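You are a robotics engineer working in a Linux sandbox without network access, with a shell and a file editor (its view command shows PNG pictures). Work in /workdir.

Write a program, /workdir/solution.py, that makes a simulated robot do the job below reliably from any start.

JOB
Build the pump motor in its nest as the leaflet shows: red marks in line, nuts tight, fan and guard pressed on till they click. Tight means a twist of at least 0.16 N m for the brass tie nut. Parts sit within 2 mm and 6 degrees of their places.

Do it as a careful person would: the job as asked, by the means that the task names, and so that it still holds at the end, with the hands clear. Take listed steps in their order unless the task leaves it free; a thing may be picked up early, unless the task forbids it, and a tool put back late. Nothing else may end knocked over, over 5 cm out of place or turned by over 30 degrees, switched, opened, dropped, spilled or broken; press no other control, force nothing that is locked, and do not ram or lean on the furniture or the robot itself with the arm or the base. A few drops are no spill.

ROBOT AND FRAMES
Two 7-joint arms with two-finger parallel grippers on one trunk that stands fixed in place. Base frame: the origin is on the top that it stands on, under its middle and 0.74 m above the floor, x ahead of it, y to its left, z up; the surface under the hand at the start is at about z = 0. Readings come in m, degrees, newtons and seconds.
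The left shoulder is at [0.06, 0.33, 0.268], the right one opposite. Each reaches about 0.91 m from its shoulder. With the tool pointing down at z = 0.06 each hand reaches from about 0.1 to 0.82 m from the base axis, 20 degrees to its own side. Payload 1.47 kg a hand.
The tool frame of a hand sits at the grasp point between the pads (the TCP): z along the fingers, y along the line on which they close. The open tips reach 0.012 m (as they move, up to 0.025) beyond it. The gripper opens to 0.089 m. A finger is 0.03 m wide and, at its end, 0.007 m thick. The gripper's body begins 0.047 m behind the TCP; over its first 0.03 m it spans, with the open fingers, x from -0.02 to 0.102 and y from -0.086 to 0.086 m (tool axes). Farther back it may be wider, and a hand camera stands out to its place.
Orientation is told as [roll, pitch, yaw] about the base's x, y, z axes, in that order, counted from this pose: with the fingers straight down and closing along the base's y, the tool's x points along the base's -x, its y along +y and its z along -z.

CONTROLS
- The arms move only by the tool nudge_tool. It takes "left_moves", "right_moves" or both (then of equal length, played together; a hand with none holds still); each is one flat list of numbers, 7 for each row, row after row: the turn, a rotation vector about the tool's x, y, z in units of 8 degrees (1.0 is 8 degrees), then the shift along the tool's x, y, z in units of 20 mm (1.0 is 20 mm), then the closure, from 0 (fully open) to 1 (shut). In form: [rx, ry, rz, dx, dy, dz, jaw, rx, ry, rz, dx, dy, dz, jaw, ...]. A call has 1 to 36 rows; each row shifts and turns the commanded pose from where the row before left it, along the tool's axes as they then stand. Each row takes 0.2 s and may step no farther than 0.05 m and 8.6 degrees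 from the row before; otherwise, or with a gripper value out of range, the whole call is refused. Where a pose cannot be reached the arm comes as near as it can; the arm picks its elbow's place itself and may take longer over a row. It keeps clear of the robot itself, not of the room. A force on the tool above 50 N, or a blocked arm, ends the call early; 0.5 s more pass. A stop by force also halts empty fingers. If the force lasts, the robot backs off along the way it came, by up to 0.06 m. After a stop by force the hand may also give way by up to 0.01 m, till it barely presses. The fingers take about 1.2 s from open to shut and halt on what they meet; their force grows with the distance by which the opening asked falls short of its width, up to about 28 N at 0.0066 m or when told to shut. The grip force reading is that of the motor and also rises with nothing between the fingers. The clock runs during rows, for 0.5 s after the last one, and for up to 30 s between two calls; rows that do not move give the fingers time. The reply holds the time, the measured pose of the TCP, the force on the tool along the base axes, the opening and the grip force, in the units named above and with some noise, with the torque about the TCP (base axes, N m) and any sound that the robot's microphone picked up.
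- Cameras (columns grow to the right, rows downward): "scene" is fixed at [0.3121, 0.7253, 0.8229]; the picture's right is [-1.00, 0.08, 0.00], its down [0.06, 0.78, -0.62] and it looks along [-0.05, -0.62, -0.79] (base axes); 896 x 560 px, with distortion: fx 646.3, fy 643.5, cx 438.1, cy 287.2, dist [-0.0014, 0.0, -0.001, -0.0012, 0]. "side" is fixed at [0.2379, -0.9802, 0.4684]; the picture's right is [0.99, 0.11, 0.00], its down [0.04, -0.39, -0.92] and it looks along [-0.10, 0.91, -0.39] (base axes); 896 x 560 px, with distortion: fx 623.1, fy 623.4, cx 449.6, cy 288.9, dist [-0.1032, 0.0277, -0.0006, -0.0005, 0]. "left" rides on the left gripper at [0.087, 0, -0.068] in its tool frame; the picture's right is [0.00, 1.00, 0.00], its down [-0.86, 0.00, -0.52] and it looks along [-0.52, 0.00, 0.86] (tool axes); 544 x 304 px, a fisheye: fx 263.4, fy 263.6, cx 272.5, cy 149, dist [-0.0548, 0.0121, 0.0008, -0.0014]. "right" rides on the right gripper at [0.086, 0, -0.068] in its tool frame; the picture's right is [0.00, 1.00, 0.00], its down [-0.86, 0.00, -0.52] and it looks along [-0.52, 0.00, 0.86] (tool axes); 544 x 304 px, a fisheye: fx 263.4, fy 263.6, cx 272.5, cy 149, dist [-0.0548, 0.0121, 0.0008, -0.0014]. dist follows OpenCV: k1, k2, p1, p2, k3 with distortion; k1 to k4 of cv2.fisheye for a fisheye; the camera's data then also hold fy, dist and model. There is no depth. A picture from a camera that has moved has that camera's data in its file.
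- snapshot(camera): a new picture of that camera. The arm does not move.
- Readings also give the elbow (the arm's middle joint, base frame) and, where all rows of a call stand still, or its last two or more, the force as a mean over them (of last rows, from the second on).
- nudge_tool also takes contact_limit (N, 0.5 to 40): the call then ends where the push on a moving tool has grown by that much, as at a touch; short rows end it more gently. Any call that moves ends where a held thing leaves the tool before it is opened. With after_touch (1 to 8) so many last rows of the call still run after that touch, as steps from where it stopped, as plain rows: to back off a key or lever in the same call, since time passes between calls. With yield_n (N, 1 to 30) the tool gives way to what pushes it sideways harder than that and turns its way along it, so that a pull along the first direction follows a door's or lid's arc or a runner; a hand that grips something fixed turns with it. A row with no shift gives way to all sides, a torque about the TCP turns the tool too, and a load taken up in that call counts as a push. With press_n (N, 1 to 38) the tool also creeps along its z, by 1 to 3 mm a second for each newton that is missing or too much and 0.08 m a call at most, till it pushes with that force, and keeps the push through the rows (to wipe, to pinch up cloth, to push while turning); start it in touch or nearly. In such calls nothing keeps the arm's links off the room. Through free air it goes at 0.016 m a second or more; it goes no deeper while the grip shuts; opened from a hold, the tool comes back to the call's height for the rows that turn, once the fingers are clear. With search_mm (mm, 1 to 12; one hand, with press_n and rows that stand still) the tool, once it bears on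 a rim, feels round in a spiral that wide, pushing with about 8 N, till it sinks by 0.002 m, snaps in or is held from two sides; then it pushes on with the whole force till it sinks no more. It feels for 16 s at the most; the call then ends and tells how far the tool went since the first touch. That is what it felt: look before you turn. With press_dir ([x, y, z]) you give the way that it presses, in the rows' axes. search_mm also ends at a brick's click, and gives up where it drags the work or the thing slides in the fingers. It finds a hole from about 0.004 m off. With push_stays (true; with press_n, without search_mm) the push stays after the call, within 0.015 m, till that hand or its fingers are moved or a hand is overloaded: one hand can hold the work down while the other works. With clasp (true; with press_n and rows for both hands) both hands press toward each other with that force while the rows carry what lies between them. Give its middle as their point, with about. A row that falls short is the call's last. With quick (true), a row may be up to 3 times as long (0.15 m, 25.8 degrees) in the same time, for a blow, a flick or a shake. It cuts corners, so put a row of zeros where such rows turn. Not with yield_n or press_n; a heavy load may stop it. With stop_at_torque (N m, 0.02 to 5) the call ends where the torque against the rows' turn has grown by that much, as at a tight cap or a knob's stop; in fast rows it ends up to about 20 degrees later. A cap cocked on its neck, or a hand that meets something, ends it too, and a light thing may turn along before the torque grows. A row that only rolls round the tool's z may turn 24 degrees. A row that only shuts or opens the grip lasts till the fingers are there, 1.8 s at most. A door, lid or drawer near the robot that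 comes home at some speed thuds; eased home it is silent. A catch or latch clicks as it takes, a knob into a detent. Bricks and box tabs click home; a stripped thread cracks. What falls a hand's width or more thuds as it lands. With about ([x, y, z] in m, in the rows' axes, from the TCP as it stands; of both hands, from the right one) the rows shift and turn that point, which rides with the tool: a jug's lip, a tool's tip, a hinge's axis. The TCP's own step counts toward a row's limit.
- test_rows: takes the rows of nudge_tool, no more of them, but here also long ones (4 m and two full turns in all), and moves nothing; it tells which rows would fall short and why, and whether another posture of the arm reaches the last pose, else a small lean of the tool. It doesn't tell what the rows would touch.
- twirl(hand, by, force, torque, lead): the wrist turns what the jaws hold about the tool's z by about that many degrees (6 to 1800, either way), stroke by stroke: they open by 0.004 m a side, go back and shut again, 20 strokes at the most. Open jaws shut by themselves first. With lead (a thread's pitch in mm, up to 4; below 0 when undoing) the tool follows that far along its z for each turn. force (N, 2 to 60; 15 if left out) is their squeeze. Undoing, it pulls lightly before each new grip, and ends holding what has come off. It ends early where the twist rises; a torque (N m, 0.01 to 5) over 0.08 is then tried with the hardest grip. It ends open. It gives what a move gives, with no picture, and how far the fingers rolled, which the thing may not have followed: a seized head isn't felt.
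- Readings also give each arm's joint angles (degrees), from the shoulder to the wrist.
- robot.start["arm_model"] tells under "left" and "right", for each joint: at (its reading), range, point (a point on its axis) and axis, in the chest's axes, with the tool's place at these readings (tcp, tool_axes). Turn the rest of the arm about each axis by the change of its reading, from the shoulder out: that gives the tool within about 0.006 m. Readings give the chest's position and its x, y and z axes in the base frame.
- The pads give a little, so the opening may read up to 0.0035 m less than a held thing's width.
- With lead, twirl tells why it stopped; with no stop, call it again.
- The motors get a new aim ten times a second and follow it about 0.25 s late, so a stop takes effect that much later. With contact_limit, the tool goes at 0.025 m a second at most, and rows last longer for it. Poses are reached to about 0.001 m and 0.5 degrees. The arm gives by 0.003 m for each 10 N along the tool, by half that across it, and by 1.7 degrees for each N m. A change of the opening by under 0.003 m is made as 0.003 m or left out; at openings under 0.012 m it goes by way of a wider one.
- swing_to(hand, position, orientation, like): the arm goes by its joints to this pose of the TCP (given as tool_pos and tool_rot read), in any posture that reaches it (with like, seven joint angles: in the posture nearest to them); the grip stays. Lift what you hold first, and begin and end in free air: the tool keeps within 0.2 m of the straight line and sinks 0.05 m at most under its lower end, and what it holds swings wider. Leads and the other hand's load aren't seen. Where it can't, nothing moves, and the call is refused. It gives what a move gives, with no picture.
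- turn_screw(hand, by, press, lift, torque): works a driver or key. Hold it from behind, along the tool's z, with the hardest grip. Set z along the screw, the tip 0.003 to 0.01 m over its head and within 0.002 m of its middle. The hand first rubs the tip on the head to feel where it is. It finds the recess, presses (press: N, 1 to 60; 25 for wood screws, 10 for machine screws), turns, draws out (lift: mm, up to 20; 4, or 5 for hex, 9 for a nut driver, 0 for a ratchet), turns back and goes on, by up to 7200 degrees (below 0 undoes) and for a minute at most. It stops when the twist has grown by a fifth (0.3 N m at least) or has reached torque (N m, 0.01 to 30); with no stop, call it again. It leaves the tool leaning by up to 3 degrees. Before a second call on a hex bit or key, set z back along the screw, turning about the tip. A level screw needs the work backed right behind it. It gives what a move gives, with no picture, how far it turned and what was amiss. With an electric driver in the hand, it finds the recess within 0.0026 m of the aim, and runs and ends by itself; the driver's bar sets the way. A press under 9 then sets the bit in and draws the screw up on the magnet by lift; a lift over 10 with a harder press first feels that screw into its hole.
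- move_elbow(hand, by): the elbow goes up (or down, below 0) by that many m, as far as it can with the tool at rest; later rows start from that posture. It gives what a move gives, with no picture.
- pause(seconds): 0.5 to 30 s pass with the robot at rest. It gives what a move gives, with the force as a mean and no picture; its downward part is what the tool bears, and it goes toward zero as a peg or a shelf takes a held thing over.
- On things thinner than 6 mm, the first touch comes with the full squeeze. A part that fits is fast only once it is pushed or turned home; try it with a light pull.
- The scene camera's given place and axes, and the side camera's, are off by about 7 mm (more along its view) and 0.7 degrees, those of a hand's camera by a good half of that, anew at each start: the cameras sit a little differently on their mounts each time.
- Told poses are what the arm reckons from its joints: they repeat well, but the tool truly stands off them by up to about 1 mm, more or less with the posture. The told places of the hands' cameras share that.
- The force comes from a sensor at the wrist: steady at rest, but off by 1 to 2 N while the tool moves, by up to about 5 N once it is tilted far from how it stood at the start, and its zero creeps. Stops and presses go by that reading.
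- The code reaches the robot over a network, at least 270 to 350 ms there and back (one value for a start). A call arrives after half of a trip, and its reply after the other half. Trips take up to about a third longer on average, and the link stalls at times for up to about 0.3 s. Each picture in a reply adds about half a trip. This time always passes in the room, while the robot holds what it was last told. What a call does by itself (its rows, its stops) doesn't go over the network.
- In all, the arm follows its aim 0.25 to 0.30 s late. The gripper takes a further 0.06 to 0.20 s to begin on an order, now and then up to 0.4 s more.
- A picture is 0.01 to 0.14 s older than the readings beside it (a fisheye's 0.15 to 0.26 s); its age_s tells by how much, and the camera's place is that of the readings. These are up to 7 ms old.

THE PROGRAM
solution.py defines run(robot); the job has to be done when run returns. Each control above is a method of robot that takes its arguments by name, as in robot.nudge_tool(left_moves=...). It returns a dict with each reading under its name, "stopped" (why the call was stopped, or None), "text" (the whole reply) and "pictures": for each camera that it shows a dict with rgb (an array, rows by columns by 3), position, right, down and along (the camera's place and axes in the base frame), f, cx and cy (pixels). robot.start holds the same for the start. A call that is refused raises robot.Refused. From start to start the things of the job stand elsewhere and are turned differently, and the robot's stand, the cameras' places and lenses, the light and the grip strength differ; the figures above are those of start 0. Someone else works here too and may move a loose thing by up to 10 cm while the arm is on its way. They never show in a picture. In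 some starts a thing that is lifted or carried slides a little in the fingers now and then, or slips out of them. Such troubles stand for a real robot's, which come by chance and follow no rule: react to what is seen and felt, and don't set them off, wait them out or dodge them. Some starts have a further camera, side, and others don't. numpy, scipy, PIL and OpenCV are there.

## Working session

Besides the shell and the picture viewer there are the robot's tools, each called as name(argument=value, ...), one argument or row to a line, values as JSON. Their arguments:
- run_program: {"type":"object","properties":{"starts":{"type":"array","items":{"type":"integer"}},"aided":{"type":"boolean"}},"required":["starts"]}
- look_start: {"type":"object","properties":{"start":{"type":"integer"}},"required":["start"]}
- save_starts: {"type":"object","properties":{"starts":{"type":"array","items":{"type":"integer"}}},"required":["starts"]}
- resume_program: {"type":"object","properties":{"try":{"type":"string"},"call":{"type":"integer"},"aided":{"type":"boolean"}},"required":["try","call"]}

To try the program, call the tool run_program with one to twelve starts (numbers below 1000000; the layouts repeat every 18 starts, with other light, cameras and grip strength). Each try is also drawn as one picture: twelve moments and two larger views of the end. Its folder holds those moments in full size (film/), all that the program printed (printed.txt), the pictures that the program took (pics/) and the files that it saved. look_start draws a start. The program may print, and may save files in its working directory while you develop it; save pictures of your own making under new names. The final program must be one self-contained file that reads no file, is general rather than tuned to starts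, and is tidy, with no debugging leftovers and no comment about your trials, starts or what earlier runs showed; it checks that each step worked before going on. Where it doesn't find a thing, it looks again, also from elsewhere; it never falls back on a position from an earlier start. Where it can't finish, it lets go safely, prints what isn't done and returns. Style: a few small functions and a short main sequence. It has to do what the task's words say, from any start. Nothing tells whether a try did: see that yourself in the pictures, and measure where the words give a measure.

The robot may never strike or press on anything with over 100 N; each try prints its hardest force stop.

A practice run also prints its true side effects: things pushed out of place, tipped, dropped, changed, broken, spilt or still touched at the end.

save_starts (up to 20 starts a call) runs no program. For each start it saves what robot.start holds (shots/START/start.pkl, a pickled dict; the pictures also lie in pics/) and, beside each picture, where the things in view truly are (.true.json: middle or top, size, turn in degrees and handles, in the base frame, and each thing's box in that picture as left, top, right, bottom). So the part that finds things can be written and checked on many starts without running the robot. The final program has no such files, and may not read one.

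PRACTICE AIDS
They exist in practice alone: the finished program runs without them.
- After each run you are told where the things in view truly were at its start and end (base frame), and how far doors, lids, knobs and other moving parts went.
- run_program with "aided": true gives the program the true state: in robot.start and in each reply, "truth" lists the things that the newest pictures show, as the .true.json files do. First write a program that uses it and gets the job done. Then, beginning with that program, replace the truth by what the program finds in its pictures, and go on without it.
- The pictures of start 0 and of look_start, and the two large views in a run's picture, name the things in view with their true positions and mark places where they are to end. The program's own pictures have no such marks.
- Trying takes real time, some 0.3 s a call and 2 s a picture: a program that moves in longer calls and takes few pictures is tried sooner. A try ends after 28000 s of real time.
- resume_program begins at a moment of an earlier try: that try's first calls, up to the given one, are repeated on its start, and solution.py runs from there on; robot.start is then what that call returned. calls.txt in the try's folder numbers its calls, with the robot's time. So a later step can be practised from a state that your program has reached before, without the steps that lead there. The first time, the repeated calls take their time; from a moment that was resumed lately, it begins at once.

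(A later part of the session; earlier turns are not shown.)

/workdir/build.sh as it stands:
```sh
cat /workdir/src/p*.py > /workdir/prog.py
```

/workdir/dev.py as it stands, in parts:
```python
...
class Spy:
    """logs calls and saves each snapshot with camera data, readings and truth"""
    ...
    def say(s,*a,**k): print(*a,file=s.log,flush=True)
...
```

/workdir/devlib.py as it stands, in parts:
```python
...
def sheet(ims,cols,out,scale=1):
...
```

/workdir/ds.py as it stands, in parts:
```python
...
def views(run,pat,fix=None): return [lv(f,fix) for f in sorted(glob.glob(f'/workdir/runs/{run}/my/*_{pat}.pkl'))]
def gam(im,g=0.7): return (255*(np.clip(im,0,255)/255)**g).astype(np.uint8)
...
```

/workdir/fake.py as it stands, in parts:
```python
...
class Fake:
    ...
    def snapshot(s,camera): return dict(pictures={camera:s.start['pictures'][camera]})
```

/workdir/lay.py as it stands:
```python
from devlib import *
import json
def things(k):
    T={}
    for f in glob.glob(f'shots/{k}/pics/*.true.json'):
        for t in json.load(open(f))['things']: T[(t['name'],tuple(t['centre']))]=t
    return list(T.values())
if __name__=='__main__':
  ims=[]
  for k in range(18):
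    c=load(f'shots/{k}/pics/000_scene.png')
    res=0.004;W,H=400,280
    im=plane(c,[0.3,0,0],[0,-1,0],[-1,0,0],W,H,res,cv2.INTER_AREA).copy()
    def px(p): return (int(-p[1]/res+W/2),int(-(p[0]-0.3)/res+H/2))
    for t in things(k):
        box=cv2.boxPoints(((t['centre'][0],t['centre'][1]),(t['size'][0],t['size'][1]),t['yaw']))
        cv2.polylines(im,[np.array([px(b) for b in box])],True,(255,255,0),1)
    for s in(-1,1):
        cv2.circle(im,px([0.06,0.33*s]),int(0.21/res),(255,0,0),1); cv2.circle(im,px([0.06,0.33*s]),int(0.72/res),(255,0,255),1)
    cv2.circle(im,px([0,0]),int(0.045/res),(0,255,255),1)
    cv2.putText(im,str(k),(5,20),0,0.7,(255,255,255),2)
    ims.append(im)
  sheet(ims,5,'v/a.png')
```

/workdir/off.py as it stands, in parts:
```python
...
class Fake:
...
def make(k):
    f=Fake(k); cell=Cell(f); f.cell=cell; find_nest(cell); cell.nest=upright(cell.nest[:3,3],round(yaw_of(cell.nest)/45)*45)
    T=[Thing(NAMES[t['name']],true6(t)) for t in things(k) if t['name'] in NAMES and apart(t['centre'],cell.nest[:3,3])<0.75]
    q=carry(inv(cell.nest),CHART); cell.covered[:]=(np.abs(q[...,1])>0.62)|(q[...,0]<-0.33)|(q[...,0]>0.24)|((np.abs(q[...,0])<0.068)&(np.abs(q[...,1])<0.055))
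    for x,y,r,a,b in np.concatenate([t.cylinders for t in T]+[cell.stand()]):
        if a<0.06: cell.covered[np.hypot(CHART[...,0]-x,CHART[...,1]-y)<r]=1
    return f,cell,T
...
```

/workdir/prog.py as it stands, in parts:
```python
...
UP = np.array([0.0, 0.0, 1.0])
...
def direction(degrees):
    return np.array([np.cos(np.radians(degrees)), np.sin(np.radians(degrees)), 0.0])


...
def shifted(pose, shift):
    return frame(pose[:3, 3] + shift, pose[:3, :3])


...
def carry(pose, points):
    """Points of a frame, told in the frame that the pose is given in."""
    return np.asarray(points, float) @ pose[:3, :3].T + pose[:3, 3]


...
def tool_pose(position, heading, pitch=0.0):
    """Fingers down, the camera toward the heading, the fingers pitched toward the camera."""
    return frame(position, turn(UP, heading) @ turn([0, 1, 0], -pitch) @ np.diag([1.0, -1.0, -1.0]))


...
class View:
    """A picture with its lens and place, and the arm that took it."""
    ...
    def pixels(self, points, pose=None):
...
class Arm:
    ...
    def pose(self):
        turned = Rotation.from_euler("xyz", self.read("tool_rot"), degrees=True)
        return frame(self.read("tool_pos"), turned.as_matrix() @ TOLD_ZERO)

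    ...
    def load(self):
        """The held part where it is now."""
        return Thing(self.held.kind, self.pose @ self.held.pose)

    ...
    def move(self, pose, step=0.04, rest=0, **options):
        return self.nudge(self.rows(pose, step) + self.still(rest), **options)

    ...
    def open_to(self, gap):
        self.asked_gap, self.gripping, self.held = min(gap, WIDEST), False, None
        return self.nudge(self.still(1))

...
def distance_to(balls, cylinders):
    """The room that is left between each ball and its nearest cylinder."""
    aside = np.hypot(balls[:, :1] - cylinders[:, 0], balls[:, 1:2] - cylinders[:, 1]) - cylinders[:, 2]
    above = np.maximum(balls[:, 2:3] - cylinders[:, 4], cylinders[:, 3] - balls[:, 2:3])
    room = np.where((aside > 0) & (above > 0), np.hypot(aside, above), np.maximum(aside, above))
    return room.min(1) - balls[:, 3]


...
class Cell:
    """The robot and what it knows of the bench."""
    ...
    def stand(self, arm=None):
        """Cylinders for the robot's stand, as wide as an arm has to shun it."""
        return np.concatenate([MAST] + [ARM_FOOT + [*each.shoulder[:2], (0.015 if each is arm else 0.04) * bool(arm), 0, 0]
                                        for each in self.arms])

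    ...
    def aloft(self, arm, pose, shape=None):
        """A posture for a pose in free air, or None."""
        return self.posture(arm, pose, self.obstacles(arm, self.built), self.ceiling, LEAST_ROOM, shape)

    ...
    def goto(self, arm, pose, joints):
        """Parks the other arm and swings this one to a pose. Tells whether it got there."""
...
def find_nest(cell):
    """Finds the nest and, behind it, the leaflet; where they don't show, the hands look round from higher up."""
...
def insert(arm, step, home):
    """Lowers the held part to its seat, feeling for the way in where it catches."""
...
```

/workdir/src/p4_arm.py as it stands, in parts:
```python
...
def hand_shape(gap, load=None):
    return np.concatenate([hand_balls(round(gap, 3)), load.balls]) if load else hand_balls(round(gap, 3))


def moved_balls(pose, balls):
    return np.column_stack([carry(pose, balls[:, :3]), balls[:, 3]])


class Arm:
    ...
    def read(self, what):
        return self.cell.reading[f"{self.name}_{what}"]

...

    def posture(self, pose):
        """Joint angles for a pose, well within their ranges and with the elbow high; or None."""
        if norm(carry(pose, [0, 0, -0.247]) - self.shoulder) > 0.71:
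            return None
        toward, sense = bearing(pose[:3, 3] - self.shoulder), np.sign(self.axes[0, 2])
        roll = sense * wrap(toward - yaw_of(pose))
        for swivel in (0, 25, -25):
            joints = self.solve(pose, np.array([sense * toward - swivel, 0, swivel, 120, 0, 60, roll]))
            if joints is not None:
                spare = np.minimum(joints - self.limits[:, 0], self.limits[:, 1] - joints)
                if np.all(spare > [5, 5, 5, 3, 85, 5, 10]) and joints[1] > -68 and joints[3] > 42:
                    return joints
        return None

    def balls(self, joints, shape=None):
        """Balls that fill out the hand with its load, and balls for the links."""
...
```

```bash
cd /workdir; cat src_old2/p7* | head -130; cat xl.py | head -60
```

```text
# ---------------------------------------------------------------- picking and placing

LEANS = (0, -10, -20, -30, 10, 20)


def backed(pose, distance):
    return pose @ frame([0, 0, -distance])


def approach_gap(kind):
    return min(kind.width * MM + 0.016, WIDEST)


def fittings(cell, step, arm, grasp):
    """Ways to bring a grasped part home: its turn, and the tool's pose and posture over the motor; best first."""
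    obstacles, load = cell.fixed_obstacles(arm), Thing(step.kind, inv(grasp))
    top = max([thing.cylinders[:, 4].max() for thing in cell.built], default=0.03)
    lift = top + 0.022 - step.seat[2, 3] - min(solid[3] for solid in step.kind.solids) * MM
    spins = [spin for spin in range(0, 360, step.kind.period or 15) if round(yaw_of(grasp) + spin) % 360 in step.headings]
    outward = bearing(cell.motor[:3, 3] - arm.shoulder) - yaw_of(cell.motor) - yaw_of(grasp)
    for spin in sorted(spins, key=lambda spin: abs(wrap(spin - outward)))[:8]:
        home = cell.motor @ step.seat @ upright([0, 0, 0], spin) @ grasp
        hover = shifted(home, lift * UP)
        joints = cell.reach(arm, hover, obstacles, load)
        if joints is not None and arm.posture(home) is not None:
            yield spin, hover, joints


def takings(cell, thing, arm, lean, view=None):
    """Grasps that an arm can reach: the grasp, and the tool's pose and posture over it; best first."""
    kind, obstacles = thing.kind, cell.fixed_obstacles(arm, without=thing)
    outward = bearing(thing.position - arm.shoulder) - yaw_of(thing.pose)
    fingers = hand_balls(approach_gap(kind))

    def cost(heading):
        low = moved_balls(thing.pose @ kind.grasp(heading, lean), fingers)
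        low = low[low[:, 2] < 0.035, :3] * [1, 1, 0]
        crowded = 1 - bench_share(view, low, thing.cylinders) if view and len(low) else 0
        return abs(wrap(heading - outward)) + 600 * crowded

    for heading in sorted(kind.headings, key=cost):
        grasp = kind.grasp(heading, lean)
        pose = thing.pose @ grasp
        if distance_to(moved_balls(pose, fingers), obstacles).min() < 2 * MM or arm.posture(pose) is None:
            continue
        above = backed(pose, kind.height - kind.tips * MM + 0.035)
        joints = cell.reach(arm, above, obstacles)
        if joints is not None:
            yield grasp, above, joints


def plan_taking(cell, step, thing, view=None, direct=False):
    """The arm and grasp for a part, and whether it can go home in that grasp; or None."""
    arms = sorted(cell.arms, key=lambda arm: abs(apart(thing.position, arm.shoulder) - 0.4) + 0.15 * arm.parked)
    for arm in arms:
        for grasp, above, joints in takings(cell, thing, arm, 0, view):
            if next(fittings(cell, step, arm, grasp), None):
                return arm, grasp, above, joints, True
            if not thing.kind.period:
                break
    for lean, arm in itertools.product(() if direct else LEANS, arms):
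        for taking in takings(cell, thing, arm, lean, view):
            return arm, *taking, False
    return None


def free_spots(cell, kind):
    """Places on the bench with room for a part and the fingers, those between the arms first."""
    spots = carry(cell.nest, grid([0, 0, 0], 0.33, 0.03).reshape(-1, 3))
    x, y, _ = np.abs(carry(inv(cell.nest), spots)).T
    room = np.minimum(distance_to(np.c_[spots + 0.012 * UP, 0 * x], cell.fixed_obstacles()), np.hypot(
        np.maximum(x - 0.068, 0), np.maximum(y - 0.055, 0)))
    spots = spots[(room > kind.radius + 0.035) & (x < 0.2)]
    return sorted(spots, key=lambda spot: max(abs(apart(spot, arm.shoulder) - 0.4) for arm in cell.arms))


def set_aside(cell, step, arm):
    """Stands the held part on a bare spot from where it can go home."""
    kind, obstacles = arm.held.kind, cell.fixed_obstacles(arm)
    for spot in free_spots(cell, kind):
        outward = bearing(spot - arm.shoulder) - yaw_of(inv(arm.held.pose))
        for spin in (0, 60, -60):
            thing = Thing(kind, upright(spot, outward + spin) @ kind.rest)
            down = thing.pose @ inv(arm.held.pose)
            above = shifted(down, 0.06 * UP)
            joints = cell.reach(arm, above, obstacles)
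            if joints is not None and arm.posture(down) is not None and plan_taking(cell, step, thing, direct=True):
                break
        else:
            continue
        if not cell.goto(arm, above, joints):
            continue
        around = grid(spot, kind.radius + 0.03, 4 * MM).reshape(-1, 3)
        if bench_share(arm.look(), around[norm(around - spot, axis=1) < kind.radius + 0.03], arm.load.cylinders) < 0.97:
            continue
        arm.move(shifted(down, 6 * MM * UP), 0.012)
        arm.move(shifted(down, -3 * MM * UP), 0.8 * MM, contact_limit=3)
        arm.open_to(approach_gap(kind))
        arm.move(shifted(down, (kind.height - kind.tips * MM + 0.04) * UP), 0.015)
        cell.things.append(thing if kind.period else Thing(kind, upright(spot)))
        return
    raise Trouble(f"no bare spot for the {kind.name}")
import numpy as np, time, os, pickle, json
from scipy.spatial.transform import Rotation as Rot
from PIL import Image
np.set_printoptions(precision=4,suppress=True,linewidth=160)
R0=np.diag([-1.,1,-1])
RC=np.array([[0,1,0],[-0.856,0,-0.517],[-0.517,0,0.856]]).T
PC=np.array([0.087,0,-0.068])
def Rz(d): return Rot.from_euler('z',d,degrees=True).as_matrix()
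def Ry(d): return Rot.from_euler('y',d,degrees=True).as_matrix()
def Rx(d): return Rot.from_euler('x',d,degrees=True).as_matrix()
def down(yaw,pitch=0): return Rz(yaw)@Ry(pitch)@R0
def pose(r,h):
    return np.array(r[h+'_tool_pos']), Rot.from_euler('xyz',r[h+'_tool_rot'],degrees=True).as_matrix()@R0
def rows_to(p0,Ra,p1,Rb,jaw,step=0.04,dang=7.5):
    rv=Rot.from_matrix(Ra.T@Rb).as_rotvec()
    n=max(1,int(np.ceil(max(np.linalg.norm(p1-p0)/step,np.degrees(np.linalg.norm(rv))/dang))))
    out=[];R=Ra
    for i in range(n):
        out+=list(np.degrees(rv)/n/8)+list(R.T@(p1-p0)/n/0.02)+[jaw]
        R=R@Rot.from_rotvec(rv/n).as_matrix()
    return [float(x) for x in out]
class X:
    def __init__(s,robot):
        s.robot=robot; s.r=robot.start; s.jaw={'left':0.,'right':0.}; s.truth=robot.start.get('truth')
    def pose(s,h): return pose(s.r,h)
    def go(s,h,p=None,R=None,jaw=None,step=0.04,still=0,**kw):
        p0,Ra=s.pose(h)
        if jaw is not None: s.jaw[h]=jaw
        p=p0 if p is None else np.array(p,float); R=Ra if R is None else R
        rows=rows_to(p0,Ra,p,R,s.jaw[h],step)+[0,0,0,0,0,0,s.jaw[h]]*still
        for i in range(0,len(rows),252):
            s.r=s.robot.nudge_tool(**{h+'_moves':rows[i:i+252]},**kw)
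        q,Q=s.pose(h)
        e=np.linalg.norm(q-p)
        if s.r['stopped'] or e>0.003: print('  go',h,p,'->',q,str(s.r['stopped'])[:60],s.r[h+'_wrist_force'],[l[-110:] for l in s.r['text'].split('\n') if 'reach' in l or 'leant' in l or 'sound' in l or 'click' in l])
        return s.r
    def swing(s,h,p,R,like=None):
        e=Rot.from_matrix(R@R0).as_euler('xyz',degrees=True)
        kw={} if like is None else {'like':[float(a) for a in like]}
        s.r=s.robot.swing_to(hand=h,position=[float(a) for a in p],orientation=[float(a) for a in e],**kw)
        return s.r
    def snap(s,c,name=None):
        r=s.robot.snapshot(camera=c); pic=r['pictures'][c]
        if 'truth' in r: s.truth=r['truth']
        if name:
            os.makedirs('my',exist_ok=True)
            Image.fromarray(pic['rgb']).save(f'my/{name}.png')
            d={k:(v.tolist() if hasattr(v,'tolist') else v) for k,v in pic.items() if k!='rgb'}
            d['read']={k:v for k,v in s.r.items() if k not in('pictures','text','arm_model','truth')}; d['truth']=r.get('truth')
            json.dump(d,open(f'my/{name}.json','w'))
        return pic
    def thing(s,name,k=0):
        T=s.truth['things'] if isinstance(s.truth,dict) else s.truth
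        return [t for t in T if name in t['name']][k]
SH={'left':np.array([0.06,0.33,0.268]),'right':np.array([0.06,-0.33,0.268])}
def wrap(a): return (a+180)%360-180
def planar(h,p,yaw):
    d=np.array(p)-SH[h]; b=np.degrees(np.arctan2(d[1],d[0]))
    r=np.hypot(d[0],d[1])-0.076; z=d[2]+0.2467
    a1,a2=np.hypot(0.0525,0.293),np.hypot(0.0775,0.3425)
```

```bash
cd /workdir; cat > solution.py <<'EOF'
import sys; sys.path.insert(0,'/workdir')
from prog import *
from dev import *
def rows_through(arm,poses):
    P=arm.pose; out=[]
    for Q in poses:
        D=inv(P)@Q; out+=[*(np.degrees(cv2.Rodrigues(D[:3,:3])[0][:,0])/8),*(D[:3,3]/0.02),0.6]; P=Q
    return [float(x) for x in out]
def run(robot):
    spy=Spy(robot); cell=Cell(spy); find_nest(cell); L,R=cell.arms
    def test(name,arm,base,toward,heading,pitch,rs,z=0.015):
        poses=[tool_pose(base*[1,1,0]+r*direction(toward)+z*UP,heading,pitch) for r in rs]
        top=shifted(poses[0],0.19*UP); j=cell.aloft(arm,top)
        if j is None or not cell.goto(arm,top,j): spy.say(name,'NOGO',j); return
        r=robot.test_rows(**{arm.name+'_moves':rows_through(arm,[shifted(poses[0],0.1*UP)]+poses)})
        spy.say('TEST',name,'r0',rs[0],r['text'][:900])
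    rs=np.arange(0.22,0.055,-0.005)
    L.open_to(0.036); R.open_to(0.036)
    test('other p30',L,R.shoulder,60,240,30,rs)
    test('other p60',L,R.shoulder,60,240,60,rs)
    test('other p0 tangential',L,R.shoulder,60,330,0,rs)
    test('other p-20',L,R.shoulder,60,60,-20,rs)
    rs=np.arange(0.30,0.06,-0.007)
    test('own -30',R,R.shoulder,45,45,-30,rs)
    test('own -15',R,R.shoulder,45,45,-15,rs)
    test('own 45',R,R.shoulder,45,45+160,45,rs)
    test('own 60',R,R.shoulder,45,45+160,60,rs)
    test('own 0',R,R.shoulder,45,45,0,rs)
EOF
```

```text
(no output)
```

run_program(
  starts=[0],
  aided=true,
)

```text
start 0: the program ran to its end; ended at 49 s after 24 calls; force stops 0; side effects: none; picture: runs/014_start0/film.png
truly, at the start (base frame, m): end shield middle [0.269, 0.192, 0.039], turned -180.0 degrees; black-sealed bearing middle [0.226, 0.32, 0.004], turned -42.0 degrees; black-sealed bearing middle [0.314, 0.334, 0.004], turned 141.0 degrees; small stator middle [0.408, 0.412, 0.023], turned -8.0 degrees; small rotor middle [0.349, 0.119, 0.053], turned 116.0 degrees; brass spacer middle [0.168, 0.384, 0.008], turned -127.0 degrees; flanged crankcase middle [0.106, 0.085, 0.023], turned -82.0 degrees; weighted eccentric middle [0.264, -0.411, 0.008], turned 167.0 degrees; red-sealed bearing middle [0.235, -0.261, 0.004], turned 129.0 degrees; piston rod middle [0.178, -0.459, 0.01], turned -143.0 degrees; blue collar middle [0.327, -0.168, 0.005], turned -54.0 degrees; brass tie nut middle [0.031, -0.24, 0.007], turned -6.0 degrees; brass tie nut middle [0.134, -0.105, 0.007], turned -85.0 degrees; white fan middle [0.38, -0.003, 0.007], turned -35.0 degrees; four-legged guard middle [0.116, 0.196, 0.033], turned 159.0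 degrees; pump motor leaflet middle [0.595, 0.134, 0.133], turned -77.0 degrees
truly, at the end (base frame, m): end shield middle [0.269, 0.192, 0.039], turned -180.0 degrees; black-sealed bearing middle [0.226, 0.32, 0.004], turned -42.0 degrees; black-sealed bearing middle [0.314, 0.334, 0.004], turned 141.0 degrees; small stator middle [0.408, 0.412, 0.023], turned -8.0 degrees; small rotor middle [0.349, 0.119, 0.053], turned 116.0 degrees; brass spacer middle [0.168, 0.384, 0.008], turned -127.0 degrees; flanged crankcase middle [0.106, 0.085, 0.023], turned -82.0 degrees; weighted eccentric middle [0.264, -0.411, 0.008], turned 167.0 degrees; red-sealed bearing middle [0.235, -0.261, 0.004], turned 129.0 degrees; piston rod middle [0.178, -0.459, 0.01], turned -143.0 degrees; blue collar middle [0.327, -0.168, 0.005], turned -54.0 degrees; brass tie nut middle [0.031, -0.24, 0.007], turned -6.0 degrees; brass tie nut middle [0.134, -0.105, 0.007], turned -85.0 degrees; white fan middle [0.38, -0.003, 0.007], turned -35.0 degrees; four-legged guard middle [0.116, 0.196, 0.033], turned 159.0 degrees; pump motor leaflet middle [0.595, 0.134, 0.133], turned -77.0 degrees
```

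```bash
cd /workdir; grep -v "^[0-9]* [0-9.]* \(nudge\|swing\)" runs/014_start0/log.txt | cut -c1-700
```

```text
TEST other p30 r0 0.22 left hand would fall short: row 24, 25, 26, 27, 28, 29, 30, 31, 32, 33, 34 (row 24: the arm would meet the robot's body; short by 0.005 m and 0.0 degrees; no clear posture reaches the last pose from here)
TEST other p60 r0 0.22 left hand would fall short: row 32, 33, 34 (row 32: the arm would meet the robot's body; short by 0.007 m and 0.0 degrees; no clear posture reaches the last pose from here; it does with the tool turned by [-26.0, 15.0, 0.0] degrees about the base axes)
TEST other p0 tangential r0 0.22 left hand would fall short: row 18, 19, 20, 21, 22, 23, 24, 25, 26, 27, 28, 29, 30, 31, 32, 33, 34 (row 18: the arm would meet the robot's body; short by 0.004 m and 0.0 degrees; no clear posture reaches the last pose from here)
TEST other p-20 r0 0.22 left hand would fall short: row 29, 30, 31, 32, 33, 34 (row 29: the arm would meet the robot's body; short by 0.004 m and 0.0 degrees; no clear posture reaches the last pose from here)
TEST own -30 r0 0.3 right hand would fall short: row 33, 34, 35, 36 (row 33: the arm would meet the robot's body; short by 0.004 m and 0.0 degrees; no clear posture reaches the last pose from here)
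TEST own -15 r0 0.3 right hand would fall short: row 29, 30, 31, 32, 33, 34, 35, 36 (row 29: the arm would meet the robot's body; short by 0.007 m and 0.0 degrees; no clear posture reaches the last pose from here)
own 45 NOGO None
TEST own 60 r0 0.3 right hand would fall short: row 33, 34, 35, 36 (row 33: the arm would meet the robot's body; short by 0.004 m and 0.0 degrees; no clear posture reaches the last pose from here; it does with the tool turned by [-13.0, 27.0, 0.0] degrees about the base axes)
TEST own 0 r0 0.3 right hand would fall short: row 20, 21, 22, 23, 24, 25, 26, 27, 28, 29, 30, 31, 32, 33, 34, 35, 36 (row 20: the arm would meet the robot's body; short by 0.006 m and 0.0 degrees; no clear posture reaches the last pose from here)
```

```bash
cd /workdir
python - <<'EOF'
import re
def sub(f,a,b):
    s=open(f).read(); assert a in s,(f,a); open(f,'w').write(s.replace(a,b,1))
sub('src/p4_arm.py','''    def posture(self, pose):
        """Joint angles for a pose, well within their ranges and with the elbow high; or None."""
        if norm(carry(pose, [0, 0, -0.247]) - self.shoulder) > 0.71:
            return None
''','''    def postures(self, pose, swivels=(0, 25, -25)):
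        """Joint angles for a pose, well within their ranges and with the elbow high."""
        if norm(carry(pose, [0, 0, -0.247]) - self.shoulder) > 0.71:
            return
''')
sub('src/p4_arm.py','for swivel in (0, 25, -25):','for swivel in swivels:')
sub('src/p4_arm.py','''                    return joints
        return None

    def balls''','''                    yield joints

    def posture(self, pose):
        return next(self.postures(pose), None)

    def balls''')
EOF
sh build.sh; cat > /tmp/t1.py <<'EOF'
import sys; sys.path.insert(0,'/workdir')
from off import *
f,cell,T=make(0); L,R=cell.arms; hand=hand_shape(0.036)
for name,arm,tw,h,p,ok,bad in [('o30',L,60,240,30,.115,.11),('o60',L,60,240,60,.075,.07),('o0',L,60,330,0,.145,.14),('o-20',L,60,60,-20,.09,.085),('w-30',R,45,45,-30,.09,.083),('w-15',R,45,45,-15,.118,.111),('w60',R,45,205,60,.09,.083),('w0',R,45,45,0,.181,.174),('w0',R,45,45,0,.19,.2),('w-15',R,45,45,-15,.13,.14)]:
    for r in (ok,bad):
        P=tool_pose(R.shoulder*[1,1,0]+r*direction(tw)+0.015*UP,h,p)
        print(name,r,round(distance_to(moved_balls(P,hand),cell.stand()).min()*1e3,1),[(j[[1,2,3,4]].round().astype(int).tolist(),round(distance_to(arm.balls(j)[1][3:],cell.stand()).min()*1e3)) for j in arm.postures(P,(0,25,50,75,-50))][:4])
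EOF
python /tmp/t1.py
```

```text
o30 0.115 8.4 [([30, 0, 119, 73], 52), ([32, 25, 122, 52], 71), ([51, 50, 121, -62], 96)]
o30 0.11 3.4 [([31, 0, 118, 72], 50), ([33, 25, 121, 51], 70), ([52, 50, 120, -62], 96)]
o60 0.075 -9.7 []
o60 0.07 -10.8 []
o0 0.145 27.0 [([31, 0, 112, 0], 71), ([34, 25, 111, -22], 82), ([46, 50, 109, -47], 86), ([70, 75, 106, -74], 86)]
o0 0.14 22.0 [([32, 0, 111, 0], 71), ([35, 25, 110, -22], 77), ([46, 50, 108, -47], 81), ([71, 75, 105, -74], 81)]
o-20 0.09 6.3 [([33, 0, 115, 36], 48), ([36, 25, 117, -4], 89), ([47, -50, 110, 78], -32)]
o-20 0.085 1.5 [([34, 0, 114, 36], 48), ([37, 25, 116, -5], 89), ([48, -50, 109, 78], -34)]
w-30 0.09 4.0 [([-24, 50, 177, 26], -25), ([-39, 75, 175, 45], -14), ([-24, -50, 177, -26], -25)]
w-30 0.083 -2.6 [([-41, 75, 177, 47], -18)]
w-15 0.118 34.9 []
w-15 0.111 28.1 []
w60 0.09 -4.3 [([29, 50, 154, -16], 80), ([29, -50, 153, 27], 82)]
w60 0.083 -10.4 [([28, 50, 156, -16], 77), ([28, -50, 155, 26], 79)]
w0 0.181 63.0 []
w0 0.174 56.0 []
w0 0.19 72.0 []
w0 0.2 82.0 []
w-15 0.13 46.6 []
w-15 0.14 56.5 [([-50, 75, 177, 61], -18)]
```

```bash
cd /workdir; python - <<'EOF'
s=open('solution.py').read()
s=s[:s.index('    def test(')]+'''    def test(name,arm,base,toward,heading,pitch,rs,z=0.04):
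        poses=[tool_pose(base*[1,1,0]+r*direction(toward)+z*UP,heading,pitch) for r in rs]
        top=shifted(poses[0],0.17*UP); j=cell.aloft(arm,top)
        if j is None or not cell.goto(arm,top,j): spy.say(name,'NOGO',j); return
        r=robot.test_rows(**{arm.name+'_moves':rows_through(arm,[shifted(poses[0],0.1*UP)]+poses)})
        spy.say('TEST',name,r['text'][:300])
        for r,P in zip(rs,poses):
            arm.move(P,0.02); spy.say('AT',name,r,arm.joints,arm.read('elbow'),(arm.pose-P)[:3,3].round(4),arm.read('wrist_force'))
        spy.tag=name; spy.snapshot(camera='side')
        arm.move(poses[0],0.02); arm.move(top,0.02); spy.say('AT back',arm.joints)
    L.open_to(0.036); R.open_to(0.036)
    test('own-30',R,R.shoulder,-10,-10,-30,(0.22,0.16,0.13,0.11,0.095))
    test('own-20',R,R.shoulder,-10,-10,-20,(0.24,0.2,0.16,0.14,0.12))
    test('own0',R,R.shoulder,-10,-10,0,(0.26,0.22,0.2,0.185))
    test('own0t',R,R.shoulder,-10,80,0,(0.26,0.22,0.2,0.185))
    test('own50',R,R.shoulder,-10,150,50,(0.24,0.16,0.12,0.10))
    test('other-20',L,R.shoulder,60,60,-20,(0.22,0.15,0.11,0.095))
    test('other40',L,R.shoulder,60,240,40,(0.22,0.15,0.12,0.105))
'''
open('solution.py','w').write(s)
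EOF
```

```text
(no output)
```

run_program(
  starts=[0],
  aided=true,
)

```text
start 0: the program ran to its end; ended at 121 s after 64 calls; force stops 3, the hardest at 77 N; side effects: none; picture: runs/015_start0/film.png
truly, at the start (base frame, m): end shield middle [0.269, 0.192, 0.039], turned -180.0 degrees; black-sealed bearing middle [0.226, 0.32, 0.004], turned -42.0 degrees; black-sealed bearing middle [0.314, 0.334, 0.004], turned 141.0 degrees; small stator middle [0.408, 0.412, 0.023], turned -8.0 degrees; small rotor middle [0.349, 0.119, 0.053], turned 116.0 degrees; brass spacer middle [0.168, 0.384, 0.008], turned -127.0 degrees; flanged crankcase middle [0.106, 0.085, 0.023], turned -82.0 degrees; weighted eccentric middle [0.264, -0.411, 0.008], turned 167.0 degrees; red-sealed bearing middle [0.235, -0.261, 0.004], turned 129.0 degrees; piston rod middle [0.178, -0.459, 0.01], turned -143.0 degrees; blue collar middle [0.327, -0.168, 0.005], turned -54.0 degrees; brass tie nut middle [0.031, -0.24, 0.007], turned -6.0 degrees; brass tie nut middle [0.134, -0.105, 0.007], turned -85.0 degrees; white fan middle [0.38, -0.003, 0.007], turned -35.0 degrees; four-legged guard middle [0.116, 0.196, 0.033], turned 159.0 degrees; pump motor leaflet middle [0.595, 0.134, 0.133], turned -77.0 degrees
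truly, at the end (base frame, m): end shield middle [0.269, 0.192, 0.039], turned -180.0 degrees; black-sealed bearing middle [0.226, 0.32, 0.004], turned -42.0 degrees; black-sealed bearing middle [0.314, 0.334, 0.004], turned 141.0 degrees; small stator middle [0.408, 0.412, 0.023], turned -8.0 degrees; small rotor middle [0.349, 0.119, 0.053], turned 116.0 degrees; brass spacer middle [0.168, 0.384, 0.008], turned -127.0 degrees; flanged crankcase middle [0.106, 0.085, 0.023], turned -82.0 degrees; weighted eccentric middle [0.264, -0.411, 0.008], turned 167.0 degrees; red-sealed bearing middle [0.235, -0.261, 0.004], turned 129.0 degrees; piston rod middle [0.178, -0.459, 0.01], turned -143.0 degrees; blue collar middle [0.327, -0.168, 0.005], turned -54.0 degrees; brass tie nut middle [0.031, -0.24, 0.007], turned -6.0 degrees; brass tie nut middle [0.134, -0.105, 0.007], turned -85.0 degrees; white fan middle [0.38, -0.003, 0.007], turned -35.0 degrees; four-legged guard middle [0.116, 0.196, 0.033], turned 159.0 degrees; electric cross screwdriver middle [0.261, -1.06, 0.159], turned -90.0 degrees
```

```bash
cd /workdir; d=$(ls -d runs/*_start0 | tail -1); grep -v "^[0-9]* [0-9.]* \(nudge\|swing\)" $d/log.txt | cut -c1-260; python - <<EOF
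from ds import *
sheet([cv2.resize(v.rgb[:,100:660],(400,400)) for v in views('$d'[5:],'o*')],4,'v/a.png')
EOF
```

```text
TEST own-30 right hand would fall short: row 6 (row 6: the arm would meet the robot's body; short by 0.01 m and 0.0 degrees; no clear posture reaches the last pose from here)
AT own-30 0.22 [ -9.2   0.3  -1.  152.8   0.3  57.4  -0.5] [0.1131, -0.339, 0.561] [-0.0008  0.0004 -0.0007] [-0.2, -0.1, 0.0]
AT own-30 0.16 [ -9.1 -11.   -0.9 164.9  -0.4  55.8   0.3] [0.0552, -0.3299, 0.5659] [ 0.0002 -0.0003  0.0002] [-0.3, -0.2, 0.0]
AT own-30 0.13 [ -9.  -16.8  -0.8 170.3  -0.4  56.5   0.5] [0.026, -0.3251, 0.5639] [-0.0002  0.0002 -0.0002] [-0.4, 0.1, -0.1]
AT own-30 0.11 [ -9.2 -21.3  -1.2 174.   -0.3  57.5   0. ] [0.0031, -0.322, 0.5599] [ 0.0009  0.0005 -0.0003] [-0.5, -0.3, -0.2]
AT own-30 0.095 [ -9.2 -23.2  -0.9 175.3  -0.5  58.    0.5] [-0.0069, -0.3199, 0.5581] [ 0.0087 -0.0015  0.0002] [-0.2, 0.2, -0.1]
11 snap side own-30
AT back [ -8.9 -22.1  -1.4 140.9  -0.3  91.   -0.2]
TEST own-20 every row is in reach
AT own-20 0.24 [ -8.6  -5.3  -1.6 157.5  -0.1  47.8  -0.1] [0.085, -0.3349, 0.5651] [ 0.0007 -0.0004 -0.0003] [-0.3, -0.1, 0.1]
AT own-20 0.2 [ -8.6 -13.3  -1.6 165.5  -0.4  47.5   0.2] [0.044, -0.3289, 0.5651] [0.0003 0.0002 0.0001] [-0.1, -0.1, -0.2]
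AT own-20 0.16 [ -8.8 -22.6  -1.2 173.3  -1.1  49.    1. ] [-0.0041, -0.321, 0.5592] [-0.0001 -0.0005  0.0001] [-0.5, 0.0, 0.0]
AT own-20 0.14 [ -8.8 -27.2  -1.5 176.5  -0.9  50.9   0.6] [-0.0259, -0.3179, 0.5528] [ 0.0005  0.0002 -0.0004] [-0.3, 0.0, -0.2]
AT own-20 0.12 [ -9.2 -35.   -1.6 180.9  -1.2  53.8   0.5] [-0.0629, -0.3111, 0.538] [-0.0002 -0.0006  0.    ] [-0.4, 0.0, -0.1]
20 snap side own-20
AT back [ -8.2 -27.9  -1.6 144.4  -0.5  83.3   0.7]
TEST own0 every row is in reach
AT own0 0.26 [ -9.6 -16.5  -0.6 171.1  -0.3  25.3   0.1] [0.0279, -0.3251, 0.5639] [ 0.0005 -0.0002  0.001 ] [-0.3, 1.9, 2.9]
AT own0 0.22 [ -9.8 -26.5  -0.5 179.2  -0.5  27.1   0.3] [-0.023, -0.3158, 0.5541] [-0.0004 -0.0002 -0.0015] [-0.3, 0.0, 0.0]
AT own0 0.2 [ 10.3 -36.5 -35.2 181.2 -36.3  35.4  21.7] [-0.072, -0.3852, 0.529] [0.0006 0.0003 0.0002] [-0.6, 0.1, 0.0]
AT own0 0.185 [ 27.7 -59.5 -65.7 180.8 -66.1  59.1  38.5] [-0.1318, -0.4843, 0.4361] [-0.0001 -0.0004  0.0002] [-0.2, -0.1, -0.1]
28 snap side own0
AT back [ 45.8 -61.9 -43.6 152.8 -37.7  82.8  36.8]
TEST own0t every row is in reach
AT own0t 0.26 [ -7.4 -16.2  -3.1 171.1  -2.1  25.1 -88.5] [0.0288, -0.3291, 0.5638] [ 0.0001  0.0007 -0.0003] [-0.4, 0.0, 0.0]
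AT own0t 0.22 [ -7.7 -21.9  -3.4 176.5  -3.1  22.8 -88.4] [-0.0008, -0.325, 0.5591] [ 0.0227 -0.0041  0.    ] [2.4, 0.8, -1.7]
AT own0t 0.2 [ -7.7 -23.   -3.7 177.7  -3.5  21.7 -88.3] [-0.0071, -0.3238, 0.5581] [ 0.0406 -0.0076  0.    ] [1.6, -0.1, 2.3]
AT own0t 0.185 [ 40.7 -46.7 -72.3 172.9 -69.9  45.9 -46.2] [-0.0611, -0.5, 0.4809] [ 0.0529 -0.0103 -0.0015] [3.3, -0.1, -4.7]
36 snap side own0t
AT back [ 44.9 -61.  -42.9 153.  -37.1  82.  -53.3]
own50 NOGO None
TEST other-20 every row is in reach
AT other-20 0.22 [ 72.1  16.5   3.7 135.2  44.3  18.8  94.4] [0.098, 0.202, 0.5339] [ 0.0007  0.001  -0.0009] [-0.1, 0.0, 0.4]
AT other-20 0.15 [ 78.8  23.2   2.2 125.4  37.5  19.5 106.4] [0.0901, 0.169, 0.5172] [ 0.0001 -0.0003  0.0002] [-0.3, 0.0, 0.1]
AT other-20 0.11 [ 83.5  27.5   0.  118.8  33.2  21.  113.6] [0.081, 0.1489, 0.5039] [ 0.     -0.0001 -0.0004] [0.3, 0.2, 0.6]
AT other-20 0.095 [ 83.8  29.    0.5 116.4  33.3  21.3 114.3] [0.0801, 0.1431, 0.4987] [ 0.     -0.0001 -0.0001] [0.1, 0.2, 0.4]
48 snap side other-20
AT back [ 70.9  -4.7   1.  130.   21.7  43.3 117.5]
TEST other40 every row is in reach
AT other40 0.22 [  68.7   17.1    1.6  135.6   91.5   29.  -134.7] [0.108, 0.203, 0.533] [ 0.0005 -0.0007  0.0008] [0.5, 0.3, 0.3]
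AT other40 0.15 [  73.1   23.4    5.4  126.5   92.7   23.5 -128.9] [0.103, 0.1712, 0.5159] [-0.0004  0.     -0.0004] [0.4, 0.0, 0.3]
AT other40 0.12 [  74.6   26.3    6.4  122.1   91.    22.1 -124.9] [0.1011, 0.1579, 0.5082] [0.0003 0.0002 0.0002] [0.1, 0.2, 0.7]
AT other40 0.105 [  75.8   27.7    6.9  119.9   90.4   20.5 -123.3] [0.0991, 0.1519, 0.503] [0.     0.0001 0.0005] [0.3, 0.4, 0.3]
56 snap side other40
AT back [ 64.3  -8.1   3.6 138.3  57.6  37.5 -95.4]
```

```bash
cd /workdir; grep -i "stopped" runs/015_start0/log.txt | cut -c1-420
```

```text
33 65.9 nudge r  p[299.1 -372.3 40.0] r[2.6 0.0 -99.7] F[2.4 0.8 -1.7] g39.2  stops so far: 1, the hardest at 59 N | stopped in row 2 (right hand): the force on the tool passed its limit at 59 N (the readings are from after the stop); the commanded pose is now the measured one
34 67.4 nudge r  p[297.3 -372.4 40.0] r[3.6 0.1 -99.7] F[1.6 -0.1 2.3] g42.4  stops so far: 2, the hardest at 74 N | stopped in row 3 (right hand): the force on the tool passed its limit at 74 N (the readings are from after the stop); the commanded pose is now the measured one
35 70.0 nudge r  p[294.9 -372.4 38.5] r[4.2 0.3 -99.7] F[3.3 -0.1 -4.7] g46.4  stops so far: 3, the hardest at 77 N | stopped in row 3 (right hand): the force on the tool passed its limit at 77 N (the readings are from after the stop); the commanded pose is now the measured one
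```

View /workdir/v/a.png

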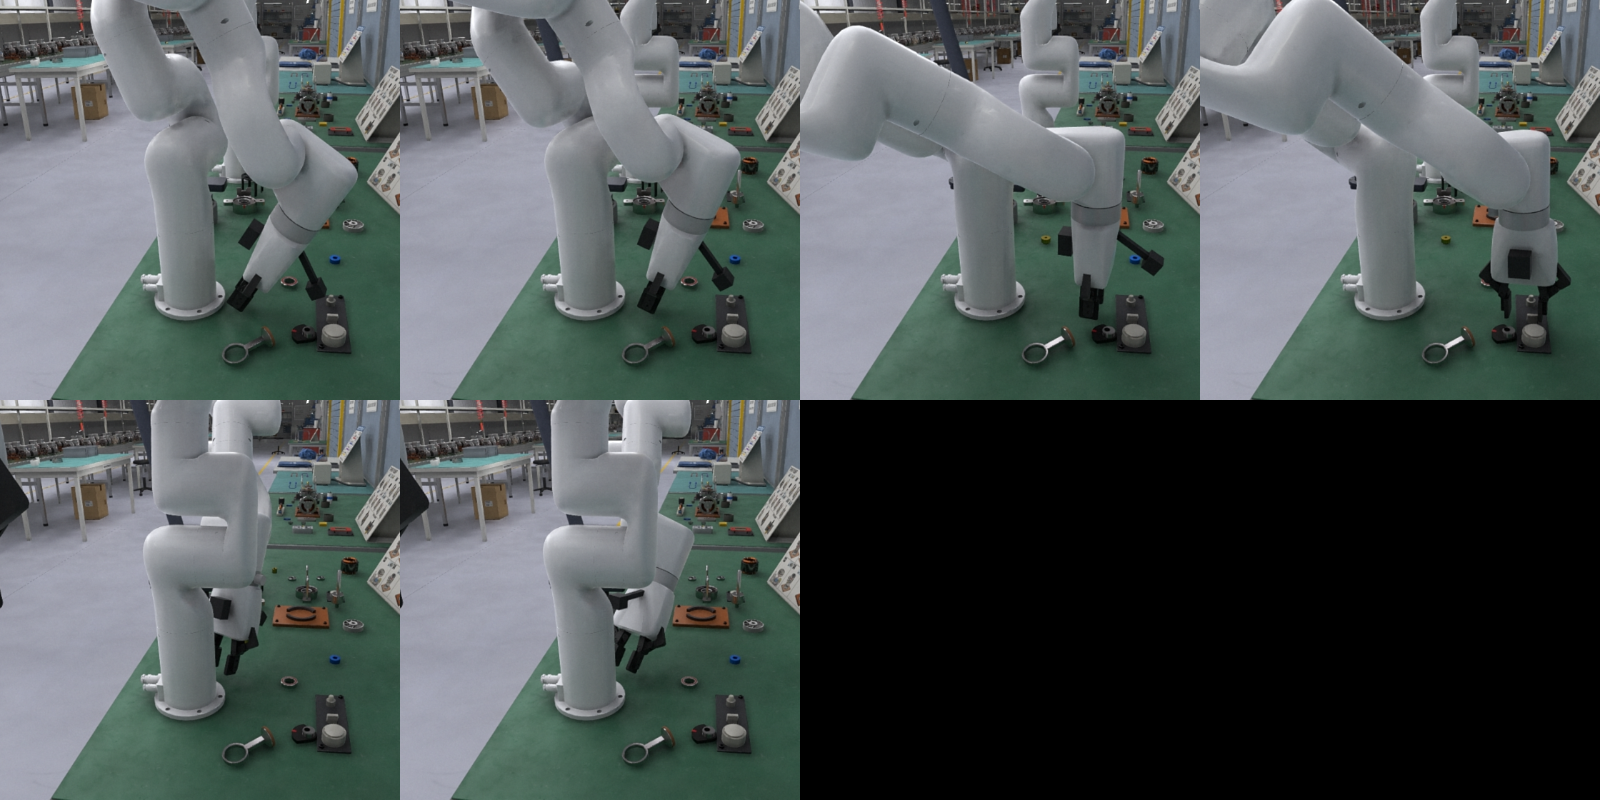

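```bash
cd /workdir; cat > /tmp/ov.py <<'EOF'
import sys; sys.path.insert(0,'/workdir')
from off import *
f=Fake(0); f.start=pickle.load(open('/workdir/runs/015_start0/my/start.pkl','rb')); cell=Cell(f); ims=[]
for fn in sorted(glob.glob('/workdir/runs/015_start0/my/*own*.pkl')):
    d=pickle.load(open(fn,'rb')); v=View(d['picture']); cell.reading=d['read']; arm=cell.arms[1]; arm.asked_gap=0.036
    S=3; im=cv2.resize(gam(v.rgb),None,fx=S,fy=S,interpolation=cv2.INTER_CUBIC)
    h,l=arm.balls(arm.joints)
    for b in np.concatenate([h[h[:,3]>0.008],l]):
        p=v.pixels(b[:3]); r=norm(v.pixels(b[:3]+b[3]*v.pose[:3,0])-p)
        cv2.circle(im,((p+0.5)*S).astype(int),int(r*S),(255,255,0),1)
    for x,z in itertools.product((-0.08,-0.06,-0.04),(-0.09,-0.11,-0.13,-0.15,-0.17)):
        cv2.circle(im,((v.pixels(carry(arm.pose,[x,0,z]))+0.5)*S).astype(int),2,(255,0,0),-1)
    ims.append(im[100*S:480*S,330*S:630*S])
sheet([ims[0],ims[2]],2,'/workdir/v/a.png')
EOF
python /tmp/ov.py
```

```text
(no output)
```

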